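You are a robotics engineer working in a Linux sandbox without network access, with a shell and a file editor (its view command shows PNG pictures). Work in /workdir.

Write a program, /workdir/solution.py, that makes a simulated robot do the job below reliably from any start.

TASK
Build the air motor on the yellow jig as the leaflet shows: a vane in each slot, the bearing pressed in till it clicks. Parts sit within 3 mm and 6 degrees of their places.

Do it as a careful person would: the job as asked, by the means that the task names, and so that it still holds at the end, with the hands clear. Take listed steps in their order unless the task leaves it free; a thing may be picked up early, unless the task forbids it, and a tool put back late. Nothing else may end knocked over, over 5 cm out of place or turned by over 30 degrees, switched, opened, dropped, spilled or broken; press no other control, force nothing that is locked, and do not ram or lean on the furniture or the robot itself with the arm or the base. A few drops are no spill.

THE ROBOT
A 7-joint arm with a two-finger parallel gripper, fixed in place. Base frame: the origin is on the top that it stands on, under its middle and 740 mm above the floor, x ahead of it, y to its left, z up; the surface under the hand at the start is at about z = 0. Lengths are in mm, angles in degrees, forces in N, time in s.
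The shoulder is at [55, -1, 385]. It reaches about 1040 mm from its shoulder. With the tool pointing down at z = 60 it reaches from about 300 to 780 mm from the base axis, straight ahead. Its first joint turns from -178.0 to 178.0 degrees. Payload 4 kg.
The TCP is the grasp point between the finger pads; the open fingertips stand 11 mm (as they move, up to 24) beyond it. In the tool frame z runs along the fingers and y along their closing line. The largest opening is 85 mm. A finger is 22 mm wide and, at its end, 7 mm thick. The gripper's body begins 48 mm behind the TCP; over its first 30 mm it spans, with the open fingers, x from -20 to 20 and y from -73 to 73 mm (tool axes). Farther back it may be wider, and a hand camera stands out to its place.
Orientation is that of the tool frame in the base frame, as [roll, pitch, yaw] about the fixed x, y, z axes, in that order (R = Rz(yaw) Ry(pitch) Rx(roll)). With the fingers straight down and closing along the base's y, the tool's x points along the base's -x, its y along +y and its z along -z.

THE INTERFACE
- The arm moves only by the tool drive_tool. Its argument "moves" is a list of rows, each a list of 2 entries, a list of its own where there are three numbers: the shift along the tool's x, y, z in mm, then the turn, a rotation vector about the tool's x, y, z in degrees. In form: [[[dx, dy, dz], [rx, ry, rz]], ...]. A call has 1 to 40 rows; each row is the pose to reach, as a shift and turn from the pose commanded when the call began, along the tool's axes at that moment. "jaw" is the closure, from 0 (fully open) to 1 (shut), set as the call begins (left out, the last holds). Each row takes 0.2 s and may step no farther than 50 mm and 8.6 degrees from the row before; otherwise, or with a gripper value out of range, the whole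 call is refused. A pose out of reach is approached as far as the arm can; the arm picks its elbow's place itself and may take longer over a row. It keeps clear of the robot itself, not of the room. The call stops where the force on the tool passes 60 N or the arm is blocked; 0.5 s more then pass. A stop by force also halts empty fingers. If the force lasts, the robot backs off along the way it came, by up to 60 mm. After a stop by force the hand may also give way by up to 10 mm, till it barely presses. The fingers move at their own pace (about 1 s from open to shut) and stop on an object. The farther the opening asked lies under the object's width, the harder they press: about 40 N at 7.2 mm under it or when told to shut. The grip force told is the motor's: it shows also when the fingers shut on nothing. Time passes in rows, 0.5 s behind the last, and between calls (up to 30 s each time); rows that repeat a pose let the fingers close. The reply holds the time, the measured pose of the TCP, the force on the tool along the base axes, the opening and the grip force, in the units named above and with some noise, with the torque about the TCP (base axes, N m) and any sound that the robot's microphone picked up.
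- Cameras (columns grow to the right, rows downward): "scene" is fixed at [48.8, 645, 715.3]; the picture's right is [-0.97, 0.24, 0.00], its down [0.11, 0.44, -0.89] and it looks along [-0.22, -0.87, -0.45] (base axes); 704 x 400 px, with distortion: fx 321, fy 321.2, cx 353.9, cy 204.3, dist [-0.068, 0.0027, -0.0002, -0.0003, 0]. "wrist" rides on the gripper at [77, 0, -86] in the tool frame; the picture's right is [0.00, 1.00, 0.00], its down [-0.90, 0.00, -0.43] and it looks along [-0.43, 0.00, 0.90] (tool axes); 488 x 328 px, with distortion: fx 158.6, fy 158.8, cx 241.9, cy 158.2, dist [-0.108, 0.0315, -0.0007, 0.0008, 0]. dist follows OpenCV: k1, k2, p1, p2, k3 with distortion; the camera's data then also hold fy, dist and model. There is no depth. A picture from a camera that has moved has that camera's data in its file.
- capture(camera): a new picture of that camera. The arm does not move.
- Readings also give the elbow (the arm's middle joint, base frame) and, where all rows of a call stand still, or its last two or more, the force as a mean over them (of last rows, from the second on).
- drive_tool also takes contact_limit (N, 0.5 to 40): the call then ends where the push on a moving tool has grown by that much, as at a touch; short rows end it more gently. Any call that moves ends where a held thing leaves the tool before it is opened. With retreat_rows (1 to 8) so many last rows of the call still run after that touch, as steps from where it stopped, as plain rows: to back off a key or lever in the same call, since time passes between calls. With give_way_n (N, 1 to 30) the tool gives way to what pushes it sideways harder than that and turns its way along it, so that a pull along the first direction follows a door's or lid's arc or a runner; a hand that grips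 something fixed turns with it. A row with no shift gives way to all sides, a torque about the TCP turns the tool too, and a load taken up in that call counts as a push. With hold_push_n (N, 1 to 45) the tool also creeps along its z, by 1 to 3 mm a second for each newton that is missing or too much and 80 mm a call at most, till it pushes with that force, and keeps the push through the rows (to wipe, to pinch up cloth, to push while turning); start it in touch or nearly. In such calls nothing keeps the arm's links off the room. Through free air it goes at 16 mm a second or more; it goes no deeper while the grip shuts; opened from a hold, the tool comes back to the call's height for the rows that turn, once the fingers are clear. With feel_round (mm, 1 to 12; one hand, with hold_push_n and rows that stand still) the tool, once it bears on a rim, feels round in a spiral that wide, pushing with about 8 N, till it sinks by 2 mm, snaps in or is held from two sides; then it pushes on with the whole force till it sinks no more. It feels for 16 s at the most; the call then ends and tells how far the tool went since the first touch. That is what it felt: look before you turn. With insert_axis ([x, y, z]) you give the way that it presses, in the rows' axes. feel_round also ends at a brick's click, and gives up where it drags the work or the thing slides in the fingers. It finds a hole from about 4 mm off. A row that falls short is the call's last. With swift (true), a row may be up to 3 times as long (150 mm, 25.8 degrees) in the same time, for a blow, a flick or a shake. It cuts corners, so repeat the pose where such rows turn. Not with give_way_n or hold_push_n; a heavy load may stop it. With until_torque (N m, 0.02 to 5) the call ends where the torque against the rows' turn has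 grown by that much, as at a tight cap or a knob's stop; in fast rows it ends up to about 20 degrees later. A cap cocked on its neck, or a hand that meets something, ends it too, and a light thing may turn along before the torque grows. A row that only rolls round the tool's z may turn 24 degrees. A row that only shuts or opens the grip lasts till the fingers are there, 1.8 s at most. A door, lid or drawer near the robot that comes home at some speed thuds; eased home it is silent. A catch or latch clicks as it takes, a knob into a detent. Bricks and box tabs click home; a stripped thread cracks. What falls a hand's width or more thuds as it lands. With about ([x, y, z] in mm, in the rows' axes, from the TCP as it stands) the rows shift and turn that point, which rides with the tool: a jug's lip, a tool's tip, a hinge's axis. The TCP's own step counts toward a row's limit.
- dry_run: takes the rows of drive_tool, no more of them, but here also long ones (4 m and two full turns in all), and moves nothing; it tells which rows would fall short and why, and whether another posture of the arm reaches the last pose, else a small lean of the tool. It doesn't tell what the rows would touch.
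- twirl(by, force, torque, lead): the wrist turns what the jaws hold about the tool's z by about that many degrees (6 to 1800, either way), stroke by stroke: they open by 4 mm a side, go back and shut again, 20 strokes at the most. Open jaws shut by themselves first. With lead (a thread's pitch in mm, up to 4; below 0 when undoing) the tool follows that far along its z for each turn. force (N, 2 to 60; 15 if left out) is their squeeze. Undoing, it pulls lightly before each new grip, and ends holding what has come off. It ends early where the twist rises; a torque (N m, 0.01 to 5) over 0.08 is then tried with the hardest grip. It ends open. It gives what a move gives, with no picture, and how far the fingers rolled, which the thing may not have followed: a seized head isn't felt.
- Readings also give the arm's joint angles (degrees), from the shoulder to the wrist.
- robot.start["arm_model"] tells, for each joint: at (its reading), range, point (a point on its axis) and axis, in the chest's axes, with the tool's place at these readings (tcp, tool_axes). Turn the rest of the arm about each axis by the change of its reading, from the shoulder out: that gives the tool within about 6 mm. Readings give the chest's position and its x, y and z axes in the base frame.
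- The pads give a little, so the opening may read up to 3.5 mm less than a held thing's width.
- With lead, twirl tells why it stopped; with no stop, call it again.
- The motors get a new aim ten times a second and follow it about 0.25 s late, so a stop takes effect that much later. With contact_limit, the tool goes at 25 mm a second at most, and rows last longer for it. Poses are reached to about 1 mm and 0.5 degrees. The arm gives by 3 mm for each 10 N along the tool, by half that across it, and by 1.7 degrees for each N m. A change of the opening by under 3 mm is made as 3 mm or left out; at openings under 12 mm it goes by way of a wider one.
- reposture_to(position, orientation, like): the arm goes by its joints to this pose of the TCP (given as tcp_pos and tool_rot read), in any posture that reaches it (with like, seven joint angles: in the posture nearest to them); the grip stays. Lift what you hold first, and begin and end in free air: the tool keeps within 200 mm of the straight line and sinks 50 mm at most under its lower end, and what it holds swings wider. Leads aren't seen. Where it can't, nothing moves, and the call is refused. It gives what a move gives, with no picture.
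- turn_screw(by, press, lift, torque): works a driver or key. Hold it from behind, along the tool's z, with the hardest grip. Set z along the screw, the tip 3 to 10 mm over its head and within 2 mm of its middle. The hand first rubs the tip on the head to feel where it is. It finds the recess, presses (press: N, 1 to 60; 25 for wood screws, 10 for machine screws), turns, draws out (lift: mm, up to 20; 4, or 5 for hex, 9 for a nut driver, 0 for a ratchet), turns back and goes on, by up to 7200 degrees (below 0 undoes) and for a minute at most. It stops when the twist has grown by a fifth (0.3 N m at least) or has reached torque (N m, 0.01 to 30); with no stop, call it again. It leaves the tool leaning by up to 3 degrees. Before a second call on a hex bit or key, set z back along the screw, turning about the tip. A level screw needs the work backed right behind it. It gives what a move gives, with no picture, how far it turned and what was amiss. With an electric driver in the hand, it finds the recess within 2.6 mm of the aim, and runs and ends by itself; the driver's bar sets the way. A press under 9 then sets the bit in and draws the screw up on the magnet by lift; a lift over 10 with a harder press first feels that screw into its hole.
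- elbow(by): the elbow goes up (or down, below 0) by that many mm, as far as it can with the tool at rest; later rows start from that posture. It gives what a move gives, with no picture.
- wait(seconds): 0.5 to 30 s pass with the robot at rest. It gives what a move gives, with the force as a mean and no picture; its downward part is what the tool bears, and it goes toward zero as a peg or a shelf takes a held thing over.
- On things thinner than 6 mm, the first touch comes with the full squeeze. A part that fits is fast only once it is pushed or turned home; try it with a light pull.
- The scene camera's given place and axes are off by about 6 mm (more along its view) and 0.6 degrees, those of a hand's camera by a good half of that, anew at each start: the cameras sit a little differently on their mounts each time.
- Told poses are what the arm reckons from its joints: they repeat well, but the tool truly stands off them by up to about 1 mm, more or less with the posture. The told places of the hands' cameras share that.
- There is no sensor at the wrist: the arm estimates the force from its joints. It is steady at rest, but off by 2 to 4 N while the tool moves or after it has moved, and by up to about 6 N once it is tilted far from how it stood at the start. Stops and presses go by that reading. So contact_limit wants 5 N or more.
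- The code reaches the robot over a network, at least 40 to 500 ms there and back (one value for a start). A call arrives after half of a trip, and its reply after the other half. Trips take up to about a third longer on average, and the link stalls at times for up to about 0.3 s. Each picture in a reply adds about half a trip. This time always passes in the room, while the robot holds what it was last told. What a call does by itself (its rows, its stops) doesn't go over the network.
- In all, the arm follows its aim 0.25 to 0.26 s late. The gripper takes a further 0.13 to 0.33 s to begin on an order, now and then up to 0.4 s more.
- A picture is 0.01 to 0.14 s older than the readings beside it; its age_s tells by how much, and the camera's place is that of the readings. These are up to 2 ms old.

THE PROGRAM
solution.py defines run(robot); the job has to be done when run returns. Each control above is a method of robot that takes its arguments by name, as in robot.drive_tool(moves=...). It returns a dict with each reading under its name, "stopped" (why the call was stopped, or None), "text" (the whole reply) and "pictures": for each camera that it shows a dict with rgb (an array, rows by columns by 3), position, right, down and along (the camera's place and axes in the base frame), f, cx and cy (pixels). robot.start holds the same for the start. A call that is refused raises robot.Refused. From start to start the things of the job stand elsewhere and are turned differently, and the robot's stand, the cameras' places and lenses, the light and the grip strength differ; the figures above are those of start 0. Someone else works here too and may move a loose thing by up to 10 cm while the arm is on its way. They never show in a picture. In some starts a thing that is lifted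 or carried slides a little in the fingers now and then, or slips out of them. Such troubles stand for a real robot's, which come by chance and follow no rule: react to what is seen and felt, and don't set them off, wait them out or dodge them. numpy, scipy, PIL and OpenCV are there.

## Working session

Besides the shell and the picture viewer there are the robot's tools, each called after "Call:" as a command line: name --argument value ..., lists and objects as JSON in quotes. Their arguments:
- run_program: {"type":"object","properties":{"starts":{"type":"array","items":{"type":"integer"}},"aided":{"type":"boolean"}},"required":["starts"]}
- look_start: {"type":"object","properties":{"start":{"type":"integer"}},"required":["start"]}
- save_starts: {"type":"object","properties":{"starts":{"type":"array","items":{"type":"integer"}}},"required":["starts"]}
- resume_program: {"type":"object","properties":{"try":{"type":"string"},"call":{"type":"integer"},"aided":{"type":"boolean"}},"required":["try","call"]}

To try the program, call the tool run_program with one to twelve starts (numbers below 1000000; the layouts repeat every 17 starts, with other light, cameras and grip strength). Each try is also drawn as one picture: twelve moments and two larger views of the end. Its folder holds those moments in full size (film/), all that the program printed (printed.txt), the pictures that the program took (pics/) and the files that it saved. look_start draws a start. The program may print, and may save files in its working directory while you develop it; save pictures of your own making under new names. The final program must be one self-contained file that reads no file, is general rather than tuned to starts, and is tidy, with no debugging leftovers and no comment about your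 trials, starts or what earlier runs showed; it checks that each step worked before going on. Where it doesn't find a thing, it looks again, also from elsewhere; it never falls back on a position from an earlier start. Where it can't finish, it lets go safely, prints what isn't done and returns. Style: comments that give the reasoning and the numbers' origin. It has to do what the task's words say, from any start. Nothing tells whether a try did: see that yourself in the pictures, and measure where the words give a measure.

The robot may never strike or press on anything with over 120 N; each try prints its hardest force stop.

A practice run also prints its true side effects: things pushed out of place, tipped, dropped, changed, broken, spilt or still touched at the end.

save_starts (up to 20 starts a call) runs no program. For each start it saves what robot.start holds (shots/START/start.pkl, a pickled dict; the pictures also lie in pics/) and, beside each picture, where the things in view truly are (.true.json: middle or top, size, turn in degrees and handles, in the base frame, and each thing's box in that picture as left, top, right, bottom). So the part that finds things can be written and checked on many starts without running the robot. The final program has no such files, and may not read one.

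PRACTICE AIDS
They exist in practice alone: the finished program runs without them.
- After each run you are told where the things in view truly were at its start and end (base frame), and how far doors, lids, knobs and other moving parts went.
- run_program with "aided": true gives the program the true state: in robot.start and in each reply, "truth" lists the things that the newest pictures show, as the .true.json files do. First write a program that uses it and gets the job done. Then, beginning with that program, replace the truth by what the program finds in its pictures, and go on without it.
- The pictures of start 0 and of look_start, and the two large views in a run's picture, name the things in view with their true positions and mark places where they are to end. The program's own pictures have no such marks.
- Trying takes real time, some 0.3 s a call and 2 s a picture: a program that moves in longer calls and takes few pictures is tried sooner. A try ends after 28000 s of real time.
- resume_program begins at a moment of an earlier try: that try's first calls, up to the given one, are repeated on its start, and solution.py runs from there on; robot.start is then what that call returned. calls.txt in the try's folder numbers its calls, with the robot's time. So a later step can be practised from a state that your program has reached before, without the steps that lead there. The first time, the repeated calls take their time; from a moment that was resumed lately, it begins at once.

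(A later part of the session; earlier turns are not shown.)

```bash
cd /workdir && sed -n 1,180p src/70_job.py
```

```text
# ---------------------------------------------------------------- handling

# Where to try a vane, along and across its slot, which leaves it 1 and 0.5 of play each way.
TAPS = sorted(((1.3 * i, 0.8 * j) for i in range(-2, 3) for j in range(-3, 4)),
              key=lambda tap: np.hypot(*tap))[:21]


def crowding(pose, grip, solids):
    """The cost of a hand pose for the little room round it; infinite if there is none."""
    room = gap(pose(hand_points(grip.width, grip.opening)), solids)
    return np.inf if room < 2.0 else 0.7 * max(10.0 - room, 0.0)


def plan(grips, pose, goals, solids):
    """The best grip for bringing a part from its pose to one of the goals, and that goal; or None."""
    options = []
    for grip in grips:
        cost = grip.cost + strain(pose @ grip.pose)
        if np.isfinite(cost):
            options += [(cost + strain(goal @ grip.pose), grip, goal) for goal in goals]
    best, least, at_pick = None, np.inf, {}
    for cost, grip, goal in sorted(options, key=lambda option: option[0]):
        if cost >= least:       # crowding, which is slow to work out, can only add to it
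            break
        if id(grip) not in at_pick:
            at_pick[id(grip)] = crowding(pose @ grip.pose, grip, solids)
        cost += at_pick[id(grip)]
        if cost < least:
            cost += crowding(goal @ grip.pose, grip, solids)
        if cost < least:
            best, least = (grip, goal), cost
    return best


class Fitter:
    """Takes parts from the bench and puts them into the motor."""

    def __init__(self, arm):
        self.arm = arm
        self.bench = Bench(arm)
        self.kind = self.grip = self.origin = None  # the part in hand, and where it was taken
        self.held = None                            # its pose in the tool frame
        self.missed = None                          # where a vane was last reached for in vain
        self.failures = []                          # the tool's poses in which a grip has failed
        self.lost = 0                               # fallen vanes that are left till the last

    def holding(self):
        return self.held is not None and abs(self.arm.opening - self.grip.width) < min(2.5, self.grip.width / 2)

    def check_hold(self):
        if not self.holding():
            raise Trouble("the %s is not in the fingers" % self.kind.name)

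    def hold_as(self, held):
        self.held, self.arm.load = held, self.kind.hull(held)

    def take(self, kind, pose, grip):
        arm, goal = self.arm, pose @ grip.pose
        self.kind, self.grip, self.origin = kind, grip, pose
        arm.travel(arm.raised(goal), jaw=closure(grip.opening))
        if kind is VANE and is_lying(pose):
            goal = goal.shifted(-1.5 * UP)      # so low a thing is only caught with the tips on the bench
        left = arm.lower(goal)
        log('take: left %.1f' % left, 'err', arm.pose.p - goal.p, 'F', arm.reply['wrist_force'])  # dev
        if left > 2.5:
            raise Missed("the fingers met something on the way to the " + kind.name)
        arm.jaws(0.0)
        held = arm.pose.inverse() @ pose
        # The fingers have pushed the part to their middle.
        self.hold_as(held.shifted([0.0, -kind.middle(held)[1], 0.0]))
        log('  shut', arm.opening)  # dev
        if not self.holding():
            raise Missed("the fingers didn't shut on the " + kind.name)
        if kind is not VANE and is_upright(pose):       # of others too little shows between the fingers
            self.look_at_hold(first=True)

    def look_at_hold(self, first=False):
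        """Measures the part in the fingers, where it may have been pushed or have slid."""
        view = self.arm.look()
        tool, kind = self.arm.pose, self.kind
        expected = tool @ self.held
        edges = kind.looks[0].edges
        if first:       # it still stands on the bench
            pose, _ = scan([view], edges, [expected], 3.0, 0.5)
            pose, share = fit_standing([view], edges, pose, spin=3.0)
        else:
            pose, _ = scan([view], edges, [expected], 12.0, 0.5, axes=np.array([UP, 0.1 * tool.R[:, 1]]))
            pose, share = fit_free([view], edges, pose, kind.length, (0.7, 0.7, 2.0), (1.0, 1.0, 2.0))
        log('  hold', 'first' if first else 'hover', 'share %.2f' % share, 'shift', tool.R.T @ (pose.p - expected.p), 'turn', Rotation.from_matrix(tool.R.T @ pose.R @ expected.R.T @ tool.R).as_rotvec(degrees=True), truth(view, kind, expected))  # dev
        view.meta(kind.name, expected)  # dev
        # Up in the air one picture is less sure, so only a clear slide is taken over.
        if share > 0.6 and (first or np.linalg.norm(kind.middle(pose) - kind.middle(expected)) > 2.0):
            self.hold_as(tool.inverse() @ pose)

    def carry(self, goal):
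        """Brings the held part over a goal, and checks that it came along."""
        self.arm.carry(goal @ self.held.inverse(), self.bench.things(without=self.origin))
        self.check_hold()

    def let_go(self):
        """Opens and rises, and notes where to look for the part."""
        arm, bench, kind = self.arm, self.bench, self.kind
        bench.guesses[kind] = [arm.pose @ self.held if self.holding() else self.origin]
        bench.left_at_jig = kind is not VANE and self.held is not None and apart(arm.pose.p, bench.jig.p) < 80.0
        self.held, arm.load = None, np.zeros((0, 3))
        arm.jaws(self.grip.opening)
        arm.move(arm.raised(arm.aim))

    def set_down(self, goal):
        self.carry(goal)
        self.arm.lower(goal.shifted(-2.0 * UP) @ self.held.inverse())
        self.let_go()

    def back_out(self):
        """After a failure, a part that is still held goes back to where it was, or else straight down."""
        arm = self.arm
        if self.holding():
            with suppress(Trouble):
                return self.set_down(self.origin)
        if self.holding():
            arm.lower(arm.aim.shifted(-arm.aim(arm.load)[:, 2].min() * UP))
        self.let_go()

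    def set_in(self, goal):
        """Lowers the part to its goal. Where it comes to bear on a rim, the hand feels round."""
        arm, kind = self.arm, self.kind
        # Brought in a little to the back, the rotor need not be lifted over the dowel pin.
        self.carry(goal.shifted(20.0 * self.bench.jig.R[:, 1]) if kind is ROTOR else goal)
        for attempt, spin in enumerate((0.0, 2.5, -2.5)):
            target = goal @ standing(0, 0, -1.5, spin) @ self.held.inverse()
            left = arm.lower(target) - 1.5
            log('set_in', kind.name, attempt, 'left %.1f' % left, 'err', (arm.pose.p - target.p)[:2], 'F', arm.reply['wrist_force'])  # dev
            for _ in range(2):
                if left > 2.5 and self.holding():
                    arm.feel_round(3.0, 8.0)
                    before, left = left, arm.pose.p[2] - target.p[2] - 1.5
                    log('  left %.1f' % left, 'err', (arm.pose.p - target.p)[:2])  # dev
                    if before - left < 2.0:
                        break
            self.check_hold()
            if left < 2.5:
                return self.let_go()
            arm.lift(4.0)
            self.look_at_hold()
        raise Trouble("the %s doesn't go in" % kind.name)

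    def tap_in(self, goal):
        """Tries a vane at a slot and, while it lands on the lip, a little to each side."""
        arm = self.arm
        self.carry(goal)
        for along, across in TAPS:
            target = goal @ Pose([along, across, 0.0]) @ self.held.inverse()
            left = arm.lower(target)
            log('tap', (along, across), 'z %.0f' % goal.p[2], 'left %.1f' % left, 'F', goal.R.T @ arm.reply['wrist_force'])  # dev
            self.check_hold()
            if left < 5.0:      # on the lip it would be 9 at least
                return self.let_go()
            arm.lift(3.0)
        raise Trouble("the vane doesn't go into its slot")

    def resting_poses(self, kind, pose):
        """Where a part can be put down to take it anew: a vane from the rack in another of its
        slots, anything else as it lies or stands now, but turned every way on a free spot."""
        bench = self.bench
        if kind is VANE and pose.R[2, 2] > 0.99:
            return [slot @ standing(0, 0, 0, yaw) for slot in bench.empty_slots() for yaw in (0, 180)]
        middle = kind.middle(pose)
        spot = bench.free_spot(middle) + (middle[2] - kind.hull(pose)[:, 2].min()) * UP
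        return [standing(*spot, angle) @ pose.shifted(-middle) for angle in range(0, 360, 30)]

    def righted_poses(self, kind, pose):
        """Where to stand up a part that has tumbled. An overturned plate can't be turned all the
        way; let go at 70 degrees from flat, as low as the camera allows, it tips the rest."""
        poses, rise = [standing(*ORIGIN, yaw) for yaw in ALL_ROUND], 0.0
        if is_overturned(pose):
            poses = [swing @ Pose(R=turn("y", 180.0 - FLIP)) @ spin for swing in poses[::2] for spin in poses]
            rise = 22.0
        return over_ground(kind, poses, self.bench.free_spot(kind.middle(pose)), [rise])
```

```bash
cd /workdir && grep -h -m3 "measure rotor" runs/0[23]*_start0/log.txt | cut -c1-220; ls runs/039_start0/pics | head -40; head -20 runs/039_start0/log.txt | cut -c1-250
```

```text
[19] measure rotor [ 590.7 -326.    -0. ] 52.9 share 0.86  | true-est [ 0.3 -0.   0. ] yaw 0 tilt 0
[23] measure rotor [ 452.6 -254.3   19.7] 14.9 share 0.88  | true-est [0.4 0.3 0.3] yaw 0 tilt 0
[21] measure rotor [ 590.4 -326.6   38. ] 52.2 share 0.60  | true-est [0.6 0.6 0. ] yaw 1 tilt 0 [0.6]
[19] measure rotor [ 590.4 -326.7   38. ] 53.4 share 0.63  | true-est [0.6 0.7 0. ] yaw -0 tilt 0 [0.61, 0.63, 0.36, 0.61, 0.55]
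[22] measure rotor [ 452.4 -254.3   57.2] 14.3 share 0.79  | true-est [0.6 0.3 0.8] yaw -0 tilt 0 [0.78, 0.79, 0.5]
[19] measure rotor [ 590.8 -326.    38. ] 52.4 share 0.69  | true-est [0.2 0.  0. ] yaw 1 tilt 0 [0.69, 0.68, 0.4, 0.68, 0.57]
[22] measure rotor [ 452.3 -254.6   57.4] 74.0 share 0.75  | true-est [ 0.7 -0.4  0.6] yaw -0 tilt 0 [0.73, 0.72, 0.49, 0.75, 0.66]
[19] measure rotor [ 590.  -326.5   38. ] 53.6 share 0.66  | true-est [1.  0.5 0. ] yaw -1 tilt 0 [0.65, 0.64, 0.35, 0.66, 0.53]
[22] measure rotor [ 541.8 -308.7   17.6] 79.0 share 0.15 tilt 90 roll 17 | true-est [-223.8  -40.3    0.4] yaw 4 tilt 90 [0.02, 0.05, 0.02, 0.13, 0.07, 0.15, 0.07]
[32] measure rotor [ 318.  -348.8   17.7] 23.5 share 0.71 tilt 90 roll 69 | true-est [ 0.  -0.2  0.3] yaw -1 tilt 90 [0.17, 0.14, 0.16, 0.18, 0.05, 0.71, 0.64]
[19] measure rotor [ 591.1 -326.2   38. ] 52.4 share 0.64  | true-est [-0.1  0.2  0. ] yaw 1 tilt 0 [0.64, 0.64, 0.35, 0.64, 0.6, 0.26, 0.23]
[22] measure rotor [ 463.3 -239.5   79. ] 73.6 share 0.73  | true-est [ 0.7 -0.5  1. ] yaw -1 tilt 0 [0.29, 0.46, 0.3, 0.73, 0.63, 0.26, 0.3]
[25] measure rotor [ 452.5 -254.8   57.9] 13.4 share 0.75  | true-est [0.5 0.8 0.1] yaw -0 tilt 0 [0.7, 0.75, 0.5]
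[19] measure rotor [ 589.6 -324.1   35.7] 53.0 share 0.56 tilt 3 roll 2 | true-est [ 1.4 -1.9  2.3] yaw 0 tilt 0 [0.54, 0.55, 0.37, 0.54, 0.56, 0.31, 0.22]
[23] measure rotor [ 590.5 -326.5   38. ] 52.5 share 0.57  | true-est [0.5 0.5 0. ] yaw 0 tilt 0 [0.57, 0.56, 0.23, 0.57, 0.48, 0.28, 0.21]
[25] measure rotor [503.6 -69.3  25.7] -137.7 share 0.28 tilt 90 roll 87 | true-est [  87.4 -256.7   12.3] yaw 11 tilt 0 [0.15, 0.09, 0.06, 0.13, 0.07, 0.28, 0.26]
000_scene.json
000_scene.png
000_wrist.json
000_wrist.png
002_wrist.json
002_wrist.png
005_wrist.json
005_wrist.png
007_wrist.json
007_wrist.png
010_wrist.json
010_wrist.png
012_wrist.json
012_wrist.png
015_wrist.json
015_wrist.png
017_wrist.json
017_wrist.png
022_wrist.json
022_wrist.png
025_wrist.json
025_wrist.png
028_wrist.json
028_wrist.png
030_wrist.json
030_wrist.png
033_wrist.json
033_wrist.png
035_wrist.json
035_wrist.png
038_wrist.json
038_wrist.png
040_wrist.json
040_wrist.png
043_wrist.json
043_wrist.png
045_wrist.json
045_wrist.png
048_wrist.json
048_wrist.png
[7]   elbow [-59.8, 31.2, -23.6, 110.8, 18.5, 41.5, 37.1] [ 0.2 -0.3  0. ]
[9] jig [ 452.5 -254.4    0. ] 135.0 mount [-5.1 -1.   8.1  0.2 -0.1 -0.2] share 0.90
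[17] survey {'rotor': [0.77, 0.69], 'cylinder': [0.85, 0.48], 'end plate': [0.87, 0.44], 'bearing': [0.49, 0.28], 'vane': [0.33, 0.27], 'rack': [0.8, 0.21], 'block': [0.87, 0.47]}
[19] measure rotor [ 589.6 -324.1   35.7] 53.0 share 0.56 tilt 3 roll 2 | true-est [ 1.4 -1.9  2.3] yaw 0 tilt 0 [0.54, 0.55, 0.37, 0.54, 0.56, 0.31, 0.22]
[23] measure rotor [ 590.5 -326.5   38. ] 52.5 share 0.57  | true-est [0.5 0.5 0. ] yaw 0 tilt 0 [0.57, 0.56, 0.23, 0.57, 0.48, 0.28, 0.21]
[25] measure rotor [503.6 -69.3  25.7] -137.7 share 0.28 tilt 90 roll 87 | true-est [  87.4 -256.7   12.3] yaw 11 tilt 0 [0.15, 0.09, 0.06, 0.13, 0.07, 0.28, 0.26]
[27] measure rotor [ 589.4 -326.6   38. ] 52.4 share 0.59  | true-est [1.6 0.6 0. ] yaw 1 tilt 0 [0.59, 0.56, 0.56, 0.55, 0.56, 0.31, 0.19]
[27] take: left -1.1 err [ 0.   0.4 -1.1] F [-2.2, -0.7, 0.2]
[27]   shut 36.1
[28]   hold first share 0.64 shift [0.8 0.7 0. ] turn [ 0. -0.  0.] | true-est [ 0.1 -0.8  0. ] yaw 1 tilt 1
[28] DROP at rot-21
[28] PRINT trying again: dropped
[30] measure rotor [ 456.3 -239.2   66.5] -8.1 share 0.56 tilt 90 roll 78 | true-est [-1.3 -1.8 -4.5] yaw 1 tilt 77 [0.34, 0.4, 0.4, 0.4, 0.3, 0.56, 0.45]
[34] measure rotor [ 454.8 -235.    63.4] 45.9 share 0.50 tilt 102 roll 76 | true-est [ 0.2 -6.  -1.4] yaw 7 tilt 77 [0.25, 0.25, 0.27, 0.19, 0.11, 0.46, 0.5]
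[36] measure rotor [ 451.8 -237.5   63.1] 171.7 share 0.51 tilt 90 roll 88 | true-est [ 3.2 -3.5 -1.1] yaw 1 tilt 77 [0.27, 0.29, 0.29, 0.3, 0.19, 0.51, 0.44]
[40] measure rotor [ 454.3 -239.    63.3] -12.5 share 0.57 tilt 90 roll 82 | true-est [ 0.7 -2.  -1.3] yaw 5 tilt 77 [0.19, 0.21, 0.22, 0.21, 0.12, 0.57, 0.53]
[42] measure rotor [ 547.4 -330.    86.7] 115.4 share 0.17 tilt 90 roll 53 | true-est [-92.4  89.  -24.7] yaw -2 tilt 77 [0.04, 0.04, 0.06, 0.17, 0.07, 0.14, 0.1]
[50] survey {'rotor': [0.68, 0.52], 'cylinder': [0.84, 0.48], 'end plate': [0.86, 0.46], 'bearing': [0.5, 0.26], 'vane': [0.27, 0.19], 'rack': [0.65, 0.29], 'block': [0.87, 0.44]}
[52] measure rotor [509.1 -71.1  25.7] -130.1 share 0.40 tilt 90 roll 88 | true-est [ -54.1 -169.9   36.3] yaw 3 tilt 77 [0.09, 0.12, 0.11, 0.18, 0.07, 0.4, 0.24]
[54] measure rotor [ 452.1 -237.4   31.5] 167.9 share 0.55 tilt 90 roll 17 | true-est [ 2.9 -3.6 30.5] yaw 5 tilt 77 [0.3, 0.26, 0.24, 0.28, 0.18, 0.55, 0.46]
```

```bash
cd /workdir && cat src/20_view.py src/35_parts.py src/36_kinds.py
```

```text
# ---------------------------------------------------------------- pictures

def channels_of(colours):
    r, g, b = np.moveaxis(colours, -1, 0)
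    return {"r": r, "b": b, "grey": (r + g + b) / 3,
            "yellow": np.minimum(r, g) - b, "red": r - g, "warm": r - b, "cool": 1.5 * b - r}


class View:
    """A picture of the hand camera with the tool's pose at that moment."""

    def __init__(self, picture, tcp, opening, mount):
        axes = np.array([picture["right"], picture["down"], picture["along"]], float)
        # The camera's axes are told with more decimals than the tool's angles.
        self.tool = Pose(tcp, Rotation.from_matrix(axes.T @ CAMERA_AXES).as_matrix())
        self.opening = opening
        self.focal = np.array([picture["f"], picture["fy"]], float)
        self.centre = np.array([picture["cx"], picture["cy"]], float)
        self.dist = np.array(picture["dist"], float)
        self.rgb = picture["rgb"].astype(np.float32)
        self.set_mount(mount)
        # Most of what lies straight under the camera is bench. Scaling each colour to make
        # that a grey of 100 takes out the exposure and the colour cast.
        eye = self.camera().p
        grid = np.linspace(-0.8, 0.8, 40) * eye[2]
        pixels = self.project([[eye[0] + x, eye[1] + y, 0.0] for x in grid for y in grid])
        columns, rows = np.int32(pixels[self.shows(pixels)]).T
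        colours = self.rgb[rows, columns]
        usual = np.abs(np.log((colours + 1) / (np.median(colours, 0) + 1))).max(1).argsort()
        bench = np.median(colours[usual[:len(usual) // 2]], 0)
        self.colours = np.float32(self.rgb * (100.0 / np.maximum(bench, 20.0)))
        self.channels = channels_of(self.colours)

    def set_mount(self, mount):
        """Takes the mount's error (shift and turn in the tool frame) into account
        and works out which pixels the gripper hides."""
        self.mount = np.array(mount, float)
        self.clear = np.ones(self.rgb.shape[:2], np.uint8)
        self.clear[:3] = self.clear[-3:] = self.clear[:, :3] = self.clear[:, -3:] = 0
        for low, high in hand_boxes(self.opening):
            self.ignore(self.tool(corners(low, high)))

    def ignore(self, points):
        """Strikes out the pixels of what lies between these points."""
        pixels = self.project(points).clip(-2000, 2000)
        cv2.fillConvexPoly(self.clear, cv2.convexHull(np.int32(pixels.round())), 0)

    def camera(self, mount=None):
        mount = self.mount if mount is None else mount
        return self.tool @ Pose(CAMERA_AT + mount[:3], rotation(mount[3:]) @ CAMERA_AXES.T)

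    def project(self, points, mount=None):
        camera = self.camera(mount)
        q = (np.asarray(points, float) - camera.p) @ camera.R
        # Points behind the camera are sent far outside the picture.
        depth = np.maximum(q[..., 2], 0.2 * np.hypot(q[..., 0], q[..., 1]) + 1e-6)
        x, y = q[..., 0] / depth, q[..., 1] / depth
        k1, k2, p1, p2, k3 = self.dist
        r2 = x * x + y * y
        radial = 1 + r2 * (k1 + r2 * (k2 + r2 * k3))
        return np.stack([x * radial + 2 * p1 * x * y + p2 * (r2 + 2 * x * x),
                         y * radial + 2 * p2 * x * y + p1 * (r2 + 2 * y * y)],
                        -1) * self.focal + self.centre

    def on_level(self, pixels, z):
        """The points at height z that these pixels show."""
        matrix = np.array([[self.focal[0], 0, self.centre[0]],
                           [0, self.focal[1], self.centre[1]], [0, 0, 1]])
        flat = cv2.undistortPointsIter(np.asarray(pixels, float).reshape(-1, 1, 2), matrix,
                                       self.dist, None, None, (3, 40, 1e-8)).reshape(-1, 2)
        camera = self.camera()
        rays = np.c_[flat, np.ones(len(flat))] @ camera.R.T
        return camera.p + rays * ((z - camera.p[2]) / np.minimum(rays[:, 2], -1e-3))[:, None]

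    def sample(self, channel, pixels, order=1):
        return ndimage.map_coordinates(self.channels[channel], [pixels[..., 1], pixels[..., 0]],
                                       order=order, mode="nearest")

    def shows(self, pixels):
        return ndimage.map_coordinates(self.clear, [pixels[..., 1], pixels[..., 0]], order=0) > 0

    def values(self, channel, points):
        """The channel at these points of the room; NaN where the picture doesn't show them."""
        pixels = self.project(points)
        return np.where(self.shows(pixels), self.sample(channel, pixels), np.nan)


# An edge of a model: its points, the unit vectors across and along it, the channel it shows
# in, whether that channel rises (1) or falls (-1) across it or does either (0), and a rule
# `seen(points, across, eye)` for which points a camera at `eye` sees (all in the model's frame).
Edge = namedtuple("Edge", "points across along channel sign seen")
FEWEST_POINTS = 30      # a model that shows fewer edge points than this scores less


def always(points, across, eye):
    return np.ones(len(points), bool)


def overhead(points, across, eye):
    """The camera is at least 27 degrees over the face; seen flatter, its edges run together."""
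    return eye[2] - points[:, 2] > 0.45 * np.linalg.norm(eye - points, axis=1)


def facing(points, across, eye):
    """The edge's outside is turned to the camera."""
    return ((eye - points) * across).sum(1) > 0


def turned_away(points, across, eye):
    return ~facing(points, across, eye)


def grazing(points, across, eye):
    """The line of sight touches a round side here, to within 3 degrees."""
    sight = (eye - points)[:, :2]
    return np.abs((sight * across[:, :2]).sum(1)) < 0.053 * np.linalg.norm(sight, axis=1)


def outline(points, across, eye):
    """Of the two faces of a box that meet at the edge, the camera sees just one."""
    return np.where(across == 0, 1.0, across * (eye - points)).prod(1) < 0


def ring(radius, z, channel, sign, seen=always, centre=(0.0, 0.0)):
    count = int(np.clip(3 * radius, 14, 60))
    across = towards(np.arange(count) * 360.0 / count)
    return Edge(radius * across + [centre[0], centre[1], z], across, np.cross(UP, across),
                channel, sign, seen)


def line(start, end, across, count, channel, sign, seen=always):
    start, end = np.array(start, float), np.array(end, float)
    along = (end - start) / np.linalg.norm(end - start)
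    return Edge(np.linspace(start, end, count), np.tile(np.array(across, float), (count, 1)),
                np.tile(along, (count, 1)), channel, sign, seen)


def joined(edges):
    """Edges of the same kind as one."""
    return Edge(*(np.vstack([edge[k] for edge in edges]) for k in range(3)), *edges[0][3:])


def flank(radius, low, high, channel, sign):
    """The two straight sides of an upright cylinder's outline."""
    return joined([line(radius * out + low * UP, radius * out + high * UP, out,
                        int((high - low) / 3) + 2, channel, sign, grazing)
                   for out in towards(np.arange(0.0, 360.0, 6.0))])


def frame(half_x, half_y, z, channel, spacing, centre=(0.0, 0.0)):
    """The sides of a level rectangle that stands out in the channel."""
    half, sides = np.array([half_x, half_y, 0.0]), []
    for out in towards(np.arange(0.0, 360.0, 90.0)):
        middle, run = [centre[0], centre[1], z] + out * half, 0.75 * np.cross(UP, out) * half
        sides.append(line(middle - run, middle + run, out,
                          int(2 * np.linalg.norm(run) / spacing) + 1, channel, -1))
    return joined(sides)


def box(half_x, half_y, height, channel, spacing):
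    """The outline of an upright box that stands out in the channel."""
    half, edges = np.array([half_x, half_y, height / 2]), []
    for along in np.eye(3):
        for s, t in ((1, 1), (1, -1), (-1, 1), (-1, -1)):
            out = s * np.roll(along, 1) + t * np.roll(along, 2)
            middle, run = (UP + out) * half, 0.75 * along * half
            edges.append(line(middle - run, middle + run, out,
                              int(2 * np.linalg.norm(run) / spacing) + 1, channel, -1, outline))
    return joined(edges)


def edge_in_view(view, edge, pose):
    """An edge's pixels, their unit normals in the picture, and which of them can be seen."""
    pixels = view.project(pose(edge.points))
    along = view.project(pose(edge.points + 0.1 * edge.along)) - pixels
    across = view.project(pose(edge.points + 0.1 * edge.across)) - pixels
    normals = along[:, ::-1] * [1, -1] / (np.linalg.norm(along, axis=1, keepdims=True) + 1e-12)
    normals *= np.where((normals * across).sum(1) < 0, -1, 1)[:, None]
    eye = pose.inverse()(view.camera().p)
    seen = (edge.seen(edge.points, edge.across, eye)
            & view.shows(pixels + 1.5 * normals) & view.shows(pixels - 1.5 * normals))
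    return pixels, normals, seen


def edge_strength(view, model, pose, shifts, span=1.0):
    """How well the model's edges show when it is moved by each of the shifts: the mean
    step over 2 * span pixels. The root keeps a few very strong steps from deciding."""
    total, count = np.zeros(len(shifts)), 0
    for edge in model:
        _, normals, seen = edge_in_view(view, edge, pose)
        pixels = view.project(pose(edge.points[seen])[None] + shifts[:, None])
        step = (view.sample(edge.channel, pixels + span * normals[seen])
                - view.sample(edge.channel, pixels - span * normals[seen]))
        step = step * edge.sign if edge.sign else np.abs(step)
        total += (np.sign(step) * np.sqrt(np.abs(step)) * view.shows(pixels)).sum(1)
        count += seen.sum()
    return total / max(count, FEWEST_POINTS)


def scan(views, model, poses, reach, step, span=1.0, axes=np.eye(3)[:2]):
    """The best of these poses, each shifted by up to `reach` along two axes, and its strength."""
    offsets = np.arange(-reach, reach + step / 2, step)
    shifts = np.array([[u, v] for u in offsets for v in offsets]) @ axes
    best, best_strength = None, -np.inf
    for pose in poses:
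        strength = np.mean([edge_strength(view, model, pose, shifts, span) for view in views], 0)
        if strength.max() > best_strength:
            best, best_strength = pose.shifted(shifts[strength.argmax()]), strength.max()
    return best, float(best_strength)


def find_edges(view, model, pose, width):
    """Looks for the steepest step within `width` pixels across each visible edge point.
    Gives the model points that found one, its place and normal, and how many were tried."""
    offsets = np.arange(-width - 0.5, width + 0.51, 0.25)
    found, tried = [], 0
    for edge in model:
        pixels, normals, seen = edge_in_view(view, edge, pose)
        points, pixels, normals = edge.points[seen], pixels[seen], normals[seen]
        tried += len(points)
        profile = view.sample(edge.channel, pixels[:, None] + offsets[:, None] * normals[:, None])
        slope = profile[:, 4:] - profile[:, :-4]       # over one pixel
        slope = slope * edge.sign if edge.sign else np.abs(slope)
        peak = slope.argmax(1)
        top = slope.max(1, keepdims=True)
        # The middle of the peak's upper half is steadier than its very top.
        near = np.abs(np.arange(slope.shape[1]) - peak[:, None]) <= 4
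        weight = np.maximum(slope - 0.6 * top, 0) * near + 1e-9
        offset = (weight * offsets[2:-2]).sum(1) / weight.sum(1)
        good = (peak > 0) & (peak < slope.shape[1] - 1) & (top[:, 0] > 4.0)    # above the grain
        found.append(np.c_[points, pixels + offset[:, None] * normals, normals][good])
    found = np.vstack(found)
    return found[:, :3], found[:, 3:5], found[:, 5:], tried


def solve(misses, start, prior, spread):
    """Robust Gauss-Newton: makes misses(x), in pixels, small while x stays within about
    `spread` of `prior`. Edges are found to about 0.3 pixel; larger misses count less."""
    x, spread = np.array(start, float), np.array(spread, float)
    for _ in range(6):
        miss = misses(x)
        slopes = np.stack([(misses(x + 0.01 * unit) - miss) / 0.01 for unit in np.eye(len(x))], 1)
        weight = 1 / (0.4 ** 2 + miss ** 2)
        x -= np.linalg.solve((slopes.T * weight) @ slopes + np.diag(spread ** -2.0),
                             (slopes.T * weight) @ miss + (x - prior) / spread ** 2)
    return x


def fit(views, model, pose_of, spread, widths=(2.5, 1.5, 1.2)):
    """Fits pose_of(x), from x = 0, to the views' edges. Gives the pose and the share of
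    the visible edge points that have a step within 0.7 pixel of them."""
    x = prior = np.zeros(len(spread))
    for width in widths:
        found = [find_edges(view, model, pose_of(x), width) for view in views]

        def misses(y):
            pose = pose_of(y)
            return np.concatenate([((view.project(pose(points)) - pixels) * normals).sum(1)
                                   for view, (points, pixels, normals, _) in zip(views, found)])
        x = solve(misses, x, prior, spread)
    tried = max(sum(f[3] for f in found), FEWEST_POINTS * len(views))
    return pose_of(x), float((np.abs(misses(x)) < 0.7).sum() / tried)


def fit_standing(views, model, pose, rise=0.01, spin=10.0, widths=(2.5, 1.5, 1.2)):
    """Fits the place and yaw of a thing that keeps its lean; `rise` and `spin` are how far
    its height and its yaw may be off."""
    return fit(views, model, lambda x: Pose(pose.p + x[:3], turn("z", x[3]) @ pose.R),
               (5.0, 5.0, rise, spin), widths)


def fit_free(views, model, pose, pivot, shift=(5.0, 5.0, 5.0), swing=(10.0, 10.0, 10.0)):
    """Fits shifts along the thing's own axes, and turns about them at the height `pivot`."""
    lever = Pose(pivot * UP)
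    return fit(views, model, lambda x: pose @ lever @ Pose(x[:3], rotation(x[3:])) @ lever.inverse(),
               np.r_[shift, swing])


# ---------------------------------------------------------------- the parts' looks

def slot_sides():
    """For both walls of each of the rotor's six slots: its way out and the way to that wall."""
    return [(out, s * np.cross(UP, out)) for out in towards(np.arange(0.0, 360.0, 60.0))
            for s in (-1, 1)]


def rotor_face_model():
    """The slots in the rotor's face and the bright end of its shaft. Seen from about 30
    degrees off its axis, machined faces are bright and slots and bores are dark.
    In the cool channel a slot is still dark when it has its orange vane."""
    def past_shaft(points, across, eye):
        seen = np.full(len(points), eye[2] > ROTOR_LEN)
        for z in np.linspace(ROTOR_FACE, ROTOR_LEN, 5):
            sight = points + (eye - points) * (z - ROTOR_FACE) / (eye[2] - ROTOR_FACE)
            seen &= np.hypot(sight[:, 0], sight[:, 1]) > SHAFT_R + 1.0
        return seen

    walls = []
    for out, side in slot_sides():
        start = side * SLOT_WIDTH / 2 + ROTOR_FACE * UP
        walls.append(line(start + 9.0 * out, start + 16.0 * out, side, 5, "cool", 1, past_shaft))
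    return [joined(walls), ring(SHAFT_R - 0.7, ROTOR_LEN, "grey", -1)]


def in_front(points, across, eye):
< truncated lines 307-319 >
...- 1, "grey", -1),
            ring(ROTOR_R, PINION_LEN, "grey", 0, in_front), ring(ROTOR_R, ROTOR_FACE, "grey", 0, in_front),
            ring(SHAFT_R - 0.3, ROTOR_LEN, "grey", 0, facing), flank(PINION_R, 1.0, 12.0, "grey", 0)]


def lying_cylinder_model():
    """Its outline and the six dark ports on its thin side, which is on top when it has rolled to rest."""
    ports = []
    for angle in (62.0, 90.0, 118.0):
        for z in (11.0, 27.0):
            out = towards(angle)
            middle, half = CYLINDER_R * out + z * UP, (3.0 * np.cross(UP, out), 3.7 * UP)
            for across, along in (half, half[::-1]):
                ports += [line(middle + s * across - 0.5 * along, middle + s * across + 0.5 * along,
                               s * across / np.linalg.norm(across), 3, "grey", 1, in_front) for s in (-1, 1)]
    return [joined(ports), flank(CYLINDER_R, 2.0, CYLINDER_LEN - 2.0, "grey", 0),
            ring(CYLINDER_R, 0.0, "grey", 0, in_front), ring(CYLINDER_R, CYLINDER_LEN, "grey", 0, in_front)]


def dowel_hole(z, channel):
    return ring(2.2, z, channel, 1, centre=(0.0, -PIN_AT))


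def level_or_hung(*yaws):
    """A ring that has dropped on the rotor's shaft hangs there at 30 to 45 degrees."""
    return [Pose(R=rotation(lean) @ turn("z", yaw))
            for lean in (ORIGIN, *38.0 * towards(np.arange(0.0, 360.0, 30.0))) for yaw in yaws]


def above_rack(points, across, eye):
    return outline(points, across, eye) & (points[:, 2] > RACK_TOP - RACK_FLOOR + 3.0)


ROTOR_EDGES = rotor_face_model()
CYLINDER_EDGES = [ring(CYLINDER_R - 0.2, CYLINDER_LEN, "grey", -1, overhead),
                  ring(BORE_R, CYLINDER_LEN, "grey", 1, overhead, centre=(0.0, BORE_SHIFT)),
                  dowel_hole(CYLINDER_LEN, "grey")._replace(seen=overhead)]
PLATE_EDGES = [ring(PLATE_R, PLATE_FLANGE, "red", -1, turned_away),
               ring(PLATE_R, PLATE_FLANGE, "r", -1, facing),
               ring(BOSS_R, PLATE_LEN, "r", -1), ring(13.35, PLATE_LEN, "r", 1),
               ring(5.0, PLATE_FLANGE, "red", 1, turned_away), dowel_hole(PLATE_FLANGE, "red")]
OVERTURNED_PLATE_EDGES = [ring(PLATE_R, 0.0, "red", -1, turned_away), ring(PLATE_R, 0.0, "r", -1, facing),
                          ring(5.3, 0.0, "red", 1), dowel_hole(0.0, "red")]
BEARING_EDGES = [ring(radius, BEARING_LEN, "r", sign)
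                 for radius, sign in ((12.9, -1), (10.74, 1), (7.6, -1), (5.2, 1))]
VANE_EDGES = [box(VANE_WIDTH / 2, VANE_THICK / 2, VANE_LEN, "red", 1.5)]
RACKED_VANE_EDGES = [edge._replace(seen=above_rack) for edge in VANE_EDGES]
RACK_SLOTS = [standing((k - 2.5) * RACK_PITCH, 0.0, RACK_FLOOR, 90.0) for k in range(6)]
RACK_EDGES = [frame(*RACK_HALF, RACK_TOP, "warm", 3.0)]

# How a round part may be met: its edges, the poses round a point that a search begins with, and
# a credit on its share of fitting edges, for faces whose wide rings seldom fit by chance.
# Upright comes first. The cylinder and the bearing are the same either way up.
Look = namedtuple("Look", "edges poses credit", defaults=[0.0])
ROTOR_LOOKS = (Look(ROTOR_EDGES, [standing(*ORIGIN, yaw) for yaw in (0, 20, 40)]),
               Look(lying_rotor_model(), [lying(ORIGIN, SHAFT_MIDDLE, direction, roll)
                                          for direction in range(0, 360, 8) for roll in (0, 20, 40)]))
CYLINDER_LOOKS = (Look(CYLINDER_EDGES, level_or_hung(0, 120, 240), 0.1),
                  Look(lying_cylinder_model(), [lying(ORIGIN, CYLINDER_LEN / 2, direction, -90.0)
                                                for direction in range(0, 180, 10)]))
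PLATE_LOOKS = (Look(PLATE_EDGES, level_or_hung(0), 0.12),
               Look(OVERTURNED_PLATE_EDGES, [Pose(R=turn("x", 180.0))]))
BEARING_LOOKS = (Look(BEARING_EDGES, [Pose()]),)


# ---------------------------------------------------------------- the parts, and how to hold them

# A way to hold a part: its width there, the opening on the way to it, the height in the part
# of the fingertips' lowest corner, how much higher their edge may cross the part's axis when
# the hand leans, and the headings in the part's frame that it can be held from.
Hold = namedtuple("Hold", "width opening height slack headings")
# The same for a part on its side: how far under its axis that corner goes, and where along it.
SideHold = namedtuple("SideHold", "width opening depth height")
Grip = namedtuple("Grip", "width opening pose cost")    # pose: the tool's, in the part's frame
ALL_ROUND = range(0, 360, 15)


@dataclass(eq=False)
class Kind:
    name: str
    looks: tuple
    period: int         # the turn after which it fits again
    sections: tuple     # (radius, top) of the cylinders that it consists of
    home: float         # the height of its underside when it is built in
    release: float      # ... and when the fingers let go of it
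    holds: tuple        # the best one first

    @property
    def length(self):
        return self.sections[-1][1]

    def middle(self, pose):
        return pose(self.length / 2 * UP)

    def hull(self, pose):
        """Points that the part lies between; a round one's also cover its faces."""
        if self is VANE:
            return pose(corners((-VANE_WIDTH / 2, -VANE_THICK / 2, 0), (VANE_WIDTH / 2, VANE_THICK / 2, VANE_LEN)))
        disc = np.vstack([share * towards(np.arange(0.0, 360.0, 22.5)) for share in (1.0, 0.4)])
        lows = [0.0] + [top for _, top in self.sections]
        return pose(np.vstack([radius * disc + z * UP
                               for (radius, top), low in zip(self.sections, lows) for z in (low, top)]))


# The fingers have to end above the jig's rim (47) for the rotor and the cylinder, and above the
# plate's boss (95) for the bearing, which is therefore only started by hand.
ROTOR = Kind("rotor", ROTOR_LOOKS, 60, ((PINION_R, PINION_LEN), (ROTOR_R, ROTOR_FACE), (SHAFT_R, ROTOR_LEN)),
             JIG_FLOOR - PINION_LEN, JIG_FLOOR - PINION_LEN,
             (Hold(35.4, 56, 34, 8, ALL_ROUND), Hold(35.4, 46, 42, 4, ALL_ROUND)))
CYLINDER = Kind("cylinder", CYLINDER_LOOKS, 360, ((CYLINDER_R, CYLINDER_LEN),), JIG_FLOOR, JIG_FLOOR,
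                (Hold(54, 74, 14, 8, ALL_ROUND), Hold(54, 64, 22, 4, ALL_ROUND)))
PLATE = Kind("end plate", PLATE_LOOKS, 360, ((PLATE_R, PLATE_FLANGE), (BOSS_R, PLATE_LEN)),
             MOTOR_FACE, MOTOR_FACE, (Hold(32.8, 46, 8, 2, ALL_ROUND), Hold(54, 68, 1.5, 2, ALL_ROUND)))
BEARING = Kind("bearing", BEARING_LOOKS, 30, ((BEARING_R, BEARING_LEN),),
               MOTOR_FACE + PLATE_FLANGE, MOTOR_FACE + PLATE_LEN - 2.5,
               (Hold(26, 40, 3, 1.5, ALL_ROUND), Hold(26, 33, 3, 1.5, ALL_ROUND)))
# A vane ends flush with the rotor, so it always drops the last of its way. Held well down by its
# edges, it is let go 9 deep in its slot, with the fingers above the shaft (96).
VANE = Kind("vane", (), 180, ((VANE_WIDTH / 2, VANE_LEN),), JIG_FLOOR, MOTOR_FACE - 9,
            (Hold(VANE_WIDTH, 22, 27, 2, (90, 270)),))
SIDE_HOLDS = {ROTOR: SideHold(35.4, 52, 12.0, 50.0), CYLINDER: SideHold(54, 72, 12.0, 25.0)}
FLIP = 110.0    # the most that the hand can turn a part over in one hold
# After that drop it may bounce outward. So where the bore leaves it room to, it is only nipped by
# its faces and taken down till the fingertips are just above the rotor. The pads need about
# 4.5 of it to hold on; the rest of the nip allows for the arm's error and a little sliding.
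VANE_NIP = 7.0
LOW_RELEASE = JIG_FLOOR + VANE_NIP + 0.8
END_FOR_END = Pose(VANE_LEN * UP, turn("x", 180.0))


def by_corner(corner, side, heading, lean, width):
    """The tool's pose that has a corner of the fingertips at this point: that towards the
    heading for side = 1, the other for side = -1."""
    axes = hand((0, 0, 0), heading, lean).R
    return Pose(corner - axes @ [-side * FINGER_HALF, 0.0, tip_reach(width)], axes)


def upright_grips(holds):
    """The hand leans about its closing line, so that the pads stay flat on the part."""
    for rank, hold in enumerate(holds):
        for lean in (0, 10, -10, 20, -20, 30, -30, 40, -40, 50):
            side, slope = np.copysign(1, lean), np.radians(abs(lean))
            out = min(FINGER_HALF * np.cos(slope), hold.slack / max(np.tan(slope), 1e-3))
            for heading in hold.headings:
                corner = side * out * towards(heading) + hold.height * UP
                yield Grip(hold.width, hold.opening, by_corner(corner, side, heading, lean, hold.width),
                           3.0 * rank + (lean / 15.0) ** 2)


def nips():
    """A vane by its faces, with the fingers so far to one side that they pass the rotor's shaft."""
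    height = VANE_LEN - VANE_NIP + tip_reach(VANE_THICK)
    for side in (-1, 1):
        for heading in (0.0, 180.0):
            yield Grip(VANE_THICK, 14.0, hand([6.5 * side, 0.0, height], heading), 20.0)


def side_grips(hold, sky):
    """Grips on a lying part that has the heading `sky` of its own frame uppermost. With the hand
    leaning towards the part's top end, the turn that stands the part up leaves the hand leaning
    the other way, still above the work."""
    for lean in (30, 45, 60, 75, 90, 105, 120):
        # Beyond the upright, the fingertips' other corner is the lower one.
        side, height = (-1, hold.height) if lean <= 90 else (1, hold.height - 2 * FINGER_HALF)
        corner = -hold.depth * towards(sky) + height * UP
        for way, heading in ((1, sky), (-1, sky + 180.0)):
            yield Grip(hold.width, hold.opening,
                       by_corner(corner, way * side, heading, way * lean, hold.width),
                       ((lean - 90) / 25.0) ** 2)


def end_grips(middle, sky, depth, offset=0.0):
    """Grips on the end faces of a lying vane, cylinder or rotor body, which are all as long.
    They work close beside a wall, but only for moving the part into the open."""
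    flat = Pose(middle * UP, np.c_[towards(sky + 90.0), UP, towards(sky)])
    for heading in (0.0, 180.0):
        yield Grip(VANE_LEN, VANE_LEN + 10.0, flat @ hand([offset, 0.0, tip_reach(VANE_LEN) - depth], heading),
                   3.0 + abs(offset) / 3)


def lying_round_grips(kind, pose):
    """On the end faces the fingertips stay 8 above the axis, to clear the rotor's pinion."""
    sky = bearing_of(pose.R[2])
    yield from side_grips(SIDE_HOLDS[kind], sky)
    for lean in (0, 20, -20, 40, -40):
        yield from end_grips(max(kind.sections)[1] - CYLINDER_LEN / 2, sky + lean, -8.0)


def fallen_vane_grips(pose):
    """A vane lies flat or on edge, and either end may become its top."""
    sky = 90.0 * round(bearing_of(pose.R[2]) / 90.0)
    width, depth = (VANE_WIDTH, VANE_THICK / 2 - 0.4) if sky % 180 else (VANE_THICK, VANE_WIDTH / 2 - 1.5)
    for grip in side_grips(SideHold(width, width + 11.0, depth, VANE_LEN - 3.5), sky):
        yield grip
        yield grip._replace(pose=END_FOR_END @ standing(0, 0, 0, -2 * sky) @ grip.pose)
    for offset in (0.0, -5.0, 5.0, -9.0, 9.0):
        yield from end_grips(VANE_LEN / 2, sky, depth, offset)


def presses_on(pose):
    """Ways to set the shut fingertips on a lying vane: flat and reaching past its axis by
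    so much, or with a corner. Where it leans on something, its lower end is the best place."""
    half_height = np.abs(pose.R[2, :2]) @ (VANE_WIDTH / 2, VANE_THICK / 2)
    for along in (6.0, VANE_LEN / 2, VANE_LEN - 6.0):
        top = pose(along * UP) + half_height * UP
        for rank, (lean, past) in enumerate(((0, 11), (0, 4), (0, 0), (20, 0), (-20, 0), (40, 0), (-40, 0))):
            side = np.copysign(1, lean)
            for heading in ALL_ROUND:
                tool = by_corner(top + past * towards(heading), side, heading, lean, 0.0)
                yield Grip(0.0, 0.0, pose.inverse() @ tool, rank + top[2] + abs(along - VANE_LEN / 2) / 10)


def overturned_plate_grips():
    """By the rim: with the hand leaning as far as it can, so that it can then swing furthest;
    or, to bring the plate to where there is room for that, like an upright part."""
    on_boss = Pose(PLATE_LEN * UP, turn("x", 180.0))
    for heading in ALL_ROUND:
        yield Grip(54, 68, on_boss @ by_corner(2.0 * UP - 3.0 * towards(heading), 1, heading, FLIP / 2, 54), 0.0)
    for grip in upright_grips([Hold(54, 68, 3, 2, ALL_ROUND)]):
        yield grip._replace(pose=on_boss @ grip.pose)


def grips_on(kind, pose):
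    if kind is VANE:
        return list(fallen_vane_grips(pose)) if is_lying(pose) else [*upright_grips(kind.holds), *nips()]
    if is_lying(pose) and kind in SIDE_HOLDS:
        return list(lying_round_grips(kind, pose))
    return list(overturned_plate_grips() if is_overturned(pose) else upright_grips(kind.holds))


# ---------------------------------------------------------------- keeping clear

# Something to keep clear of: a rectangle, grown by a radius, and all that lies under its top.
Solid = namedtuple("Solid", "pose half radius top")


def post(pose, radius, top):
    return Solid(pose, (0.0, 0.0), radius, top)


def solids_of(kind, pose):
    if kind is not VANE and is_upright(pose):
        return [post(pose, radius, top) for radius, top in kind.sections]
    middle = standing(*kind.middle(pose)[:2], 0.0, bearing_of(pose.R[:, 2]) if is_lying(pose) else pose.yaw)
    *half, top = np.abs(middle.inverse()(kind.hull(pose))).max(0)
    return [Solid(middle, half, 0.0, top)]


def beside_and_above(points, solid):
    local = (points - solid.pose.p) @ solid.pose.R
    beyond = np.maximum(np.abs(local[:, :2]) - solid.half, 0.0)
    return np.hypot(*beyond.T) - solid.radius, local[:, 2] - solid.top


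def gap(points, solids):
    """The least room beside the points. Over a solid a millimetre counts as eight,
    because the fingers have to work just above the bench and the motor."""
    return min(np.maximum(beside, 8.0 * above).min()
               for beside, above in (beside_and_above(points, solid) for solid in solids))


def rise_over(points, solids):
    """How far the points must rise to pass 7 over the bench and 13 over or beside the solids,
    which allows for the corners that the arm cuts and for a part that has slid down a little.
    Farther from a solid the way falls off by 2 in 1."""
    return max([7.0 - points[:, 2].min()]
               + [(13.0 - above - 2.0 * np.maximum(beside - 13.0, 0.0)).max()
                  for beside, above in (beside_and_above(points, solid) for solid in solids)])


@lru_cache(maxsize=None)
def hand_points(*openings):
    """Points all through the hand at these openings, with its camera and the wrist."""
    camera, wrist = ((35, -45, -120), (102, 45, -64)), ((-50, -50, -340), (50, 50, -110))
    points = []
    for low, high in [camera, wrist] + [box for w in openings for box in hand_boxes(w)]:
        spacing = 4.0 + max(10.0 - high[2], 0.0) / 8      # finest at the fingertips
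        lines = [np.linspace(a, b, int((b - a) / spacing) + 2) for a, b in zip(low, high)]
        points.append(np.stack(np.meshgrid(*lines), -1).reshape(-1, 3))
    return np.vstack(points)
```

```bash
cd /workdir && cat dev/mont.py; cat dev/dv.py | head -60; cat dev/ov.py; ls runs/039_start0 | head; grep -h "measure rotor" runs/0[23]*/log.txt | grep -v "tilt 9" | awk '{for(i=1;i<=NF;i++) if($i=="share") print $(i+1)}' | sort | uniq -c | tr '\n' ' '
```

```text
import sys,pickle,cv2,numpy as np
# usage: mont.py dir scale cols crop(x0,y0,x1,y1 or -) names...
d,sc,cols,crop=sys.argv[1],float(sys.argv[2]),int(sys.argv[3]),sys.argv[4]
L=[]
for n in sys.argv[5:]:
    if n.isdigit(): im=cv2.imread(f'{d}/pics/{int(n):03d}_wrist.png')
    else:
        o=pickle.load(open(f'{d}/snap_{n}.pkl','rb')); im=list(o['pictures'].values())[0]['rgb'][:,:,::-1]
    if crop!='-':
        x0,y0,x1,y1=map(int,crop.split(',')); im=im[y0:y1,x0:x1]
    im=cv2.resize(im,None,fx=sc,fy=sc,interpolation=cv2.INTER_CUBIC); cv2.putText(im,n,(5,22),0,.7,(0,255,255),2); L.append(im)
while len(L)%cols: L.append(np.zeros_like(L[0]))
cv2.imwrite('dev/m.png',np.vstack([np.hstack(L[i:i+cols]) for i in range(0,len(L),cols)]))
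import glob,pickle,json,time,sys,os
exec(''.join(open(f).read() for f in sorted(glob.glob('/workdir/src/[1-8]*.py'))))
np.set_printoptions(suppress=True,linewidth=200)
def old(d,n,mount=np.zeros(6)):
    o=pickle.load(open(f'{d}/snap_{n}.pkl','rb')); return View(o['pictures']['wrist'],o['arm']['tcp_pos'],o['arm']['gripper_width'],mount)
def startview(s):
    o=pickle.load(open(f'shots/{s}/start.pkl','rb')); return View(o['pictures']['wrist'],o['tcp_pos'],o['gripper_width'],np.zeros(6))
def show(ims,cols,name='dev/m.png'):
    L=[np.clip(i,0,255).astype(np.uint8) for i in ims]
    H=max(i.shape[0] for i in L); W=max(i.shape[1] for i in L)
    L=[np.pad(i,((0,H-i.shape[0]),(0,W-i.shape[1]),(0,0))) for i in L]
    while len(L)%cols: L.append(np.zeros_like(L[0]))
    cv2.imwrite(name,np.vstack([np.hstack(L[i:i+cols]) for i in range(0,len(L),cols)])[:,:,::-1])
def crop(v,c,half,sc,marks=(),text='',gamma=1.):
    c=np.int32(np.round(c)); M=np.array([[sc,0,sc*(half-c[0])],[0,sc,sc*(half-c[1])]],float)
    im=cv2.warpAffine(v.rgb,M,(int(2*half*sc),)*2,flags=cv2.INTER_CUBIC); im=(255*(im.clip(0,255)/255)**gamma).astype(np.uint8)
    for uv in marks:
        for q in uv: cv2.circle(im,tuple(np.int32(np.round((q-c+half)*sc*16))),12,(0,255,0),-1,cv2.LINE_AA,4)
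    cv2.putText(im,str(text),(4,16),0,.5,(255,255,0),1,cv2.LINE_AA); return im
def marks(v,model,pose):
    out=[]
    for e in model:
        p,n,s=edge_in_view(v,e,pose); out.append(p[s])
    return out
def ortho(v,pose,half,res):
    g=np.arange(-half,half+1e-6,res); X,Y=np.meshgrid(g,-g)
    uv=v.project(pose(np.stack([X,Y,0*X],-1))).astype(np.float32); return cv2.remap(v.rgb,uv[...,0],uv[...,1],cv2.INTER_CUBIC)
def snapview(f,mount=None):
    o=pickle.load(open(f,'rb')); v=View(o['pictures']['wrist'],o['arm']['tcp_pos'],o['arm']['gripper_width'],o['mount'] if mount is None else mount); v.truth=o.get('truth') or []; v.name=os.path.basename(f)[5:-4]; v.arm=o['arm']; return v
class Data:
    def __init__(s,n):
        s.n=n; s.d=[d for d in glob.glob(f'runs/01[123]_start{n}')][0]
        p,y,s.mount=pickle.load(open(s.d+'/jig.pkl','rb')); s.jig=standing(*p,y)
        s.survey=[snapview(f) for f in sorted(glob.glob(s.d+'/snap_*survey.pkl'))]
        s.T={}; s.vanes={}
        for v in s.survey:
            for t in v.truth:
                if t['name']=='fibre vane': s.vanes[tuple(t['centre'])]=t
                else: s.T[t['name']]=t
    def close(s,k): return [snapview(f) for f in sorted(glob.glob(s.d+f'/snap_{k}[0-9].pkl'))]
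    def calib(s): return [snapview(f,s.mount) for f in sorted(glob.glob(s.d+'/snap_*measure_jig.pkl'))]
NAME=dict(R='slotted rotor',C='motor cylinder',E='end plate',B='rotor bearing',V='vane rack',K='rotor block',L='leaflet')

def log(*a): print(*a)
def truth(*a): return ''
import re
def run_jig(d):
    l=[l for l in open(d+'/log.txt') if '] jig ' in l][0]; m=re.search(r'jig \[([^\]]*)\] (\S+)',l)
    J=standing(*map(float,m[1].split()),float(m[2]))
    for f in sorted(glob.glob(d+'/snap_*survey.pkl'))[:8]:
        for t in pickle.load(open(f,'rb')).get('truth') or []:
            if t['name']=='leaflet': return J if J.inverse()(t['centre'])[1]>0 else standing(*J.p,J.yaw+180)
def groups(d,tag):
    F=sorted(glob.glob(d+'/snap_*.pkl')); G=[]; ends={int(l[1:l.index(']')]) for l in open(d+'/log.txt') if '] '+tag in l}
    cur=[]
    for f in F:
        n=int(f.split('snap_')[1][:3]) if f.split('snap_')[1][:3].isdigit() else -1
        cur=cur+[f] if ('survey' if tag=='survey' else 'views_of-measure') in f else []
        if n in ends and cur: G.append(cur if tag=='survey' else cur[-3:]); cur=[]
    return G
import pickle, json, numpy as np, cv2
ims=[];sc=[]
for s in range(17):
    d=pickle.load(open(f'shots/{s}/start.pkl','rb'))
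    print('---',s,d['tcp_pos'],d['tool_rot'],d['joint angles'],d['chest position'])
    w=d['pictures']['wrist']; c=d['pictures']['scene']
    print('  wrist',w['rgb'].shape,w['f'],w['cx'],w['cy'],w['dist'],np.round(w['position']-d['tcp_pos'],1),w['along'], 'scene',c['position'],c['rgb'].shape,c['f'])
    T={}
    for cam in('scene','wrist'):
        for t in json.load(open(f'shots/{s}/pics/000_{cam}.true.json'))['things']:
            T[(t['name'],tuple(t['centre']))]=t
    for k,t in T.items(): print('    ',t['name'],t['centre'],t['size'],t['yaw'],t.get('tilt'),t.get('foot_top_z'), [x for x in t if x not in('name','centre','size','yaw','tilt','foot_top_z','box')])
    a=cv2.resize(w['rgb'],(488,328)).copy(); cv2.putText(a,str(s),(5,25),0,1,(255,255,0),2); ims.append(a)
    a=cv2.resize(c['rgb'],(488,280)).copy(); cv2.putText(a,str(s),(5,25),0,1,(255,255,0),2); sc.append(a)
for L,n in((ims,'w'),(sc,'s')):
    while len(L)%4: L.append(np.zeros_like(L[0]))
    cv2.imwrite(f'dev/ov_{n}.png',np.vstack([np.hstack(L[i:i+4]) for i in range(0,len(L),4)])[:,:,::-1])
calls.txt
film
film.png
log.txt
pics
printed.txt
snap_001_views-search_jig.pkl
snap_002_measure_jig-__init__.pkl
snap_003_measure_jig-__init__.pkl
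snap_004_measure_jig-__init__.pkl
      2 0.19       1 0.22       1 0.30       1 0.50       1 0.55       1 0.56       1 0.57       1 0.59       1 0.60       1 0.63       1 0.64       1 0.66       1 0.68       1 0.69       1 0.71       1 0.73       9 0.75       2 0.76       5 0.77       8 0.78       6 0.79       4 0.80      10 0.81       9 0.82       4 0.83      15 0.84      22 0.85      11 0.86       9 0.87      21 0.88      10 0.89      12 0.90       2 0.91       4 0.92 
```

```bash
cd /workdir && for f in runs/0[23]*/log.txt; do l=$(grep -m1 "measure rotor" $f | sed 's/.*share \([0-9.]*\).*/\1/'); echo "$(dirname $f | sed 's/.*_//') $l"; done | sort | awk '{a[$1]=a[$1]" "$2} END{for(k in a) print k, a[k]}' | sort -V
```

```text
start0  0.56 0.60 0.63 0.64 0.66 0.69 0.86
start1     0.76 0.78 0.81 0.82 0.85
start2   0.81 0.82 0.84 0.84 0.86 0.86 0.88
start3   0.77 0.78 0.86 0.87
start4    0.77 0.79 0.79 0.82
start5  0.75 0.75 0.75 0.77 0.78 0.78 0.79
start6    0.76 0.78 0.85 0.90
start7  0.81 0.87 0.89 0.90 0.90 0.90 0.90
start8  0.82 0.85 0.86 0.87 0.88 0.89
start9  0.71 0.78
start10  0.75 0.79 0.80 0.81 0.81 0.85
start11   0.85 0.89 0.92
start12  0.84 0.85 0.85 0.86 0.87 0.87
start13   0.84 0.88 0.88 0.88 0.89
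start14  0.84 0.84
start15  0.82 0.85 0.88
start16  0.81 0.87 0.90
start17    0.81 0.81 0.83 0.86
start18  0.88
start19   0.19 0.35
```

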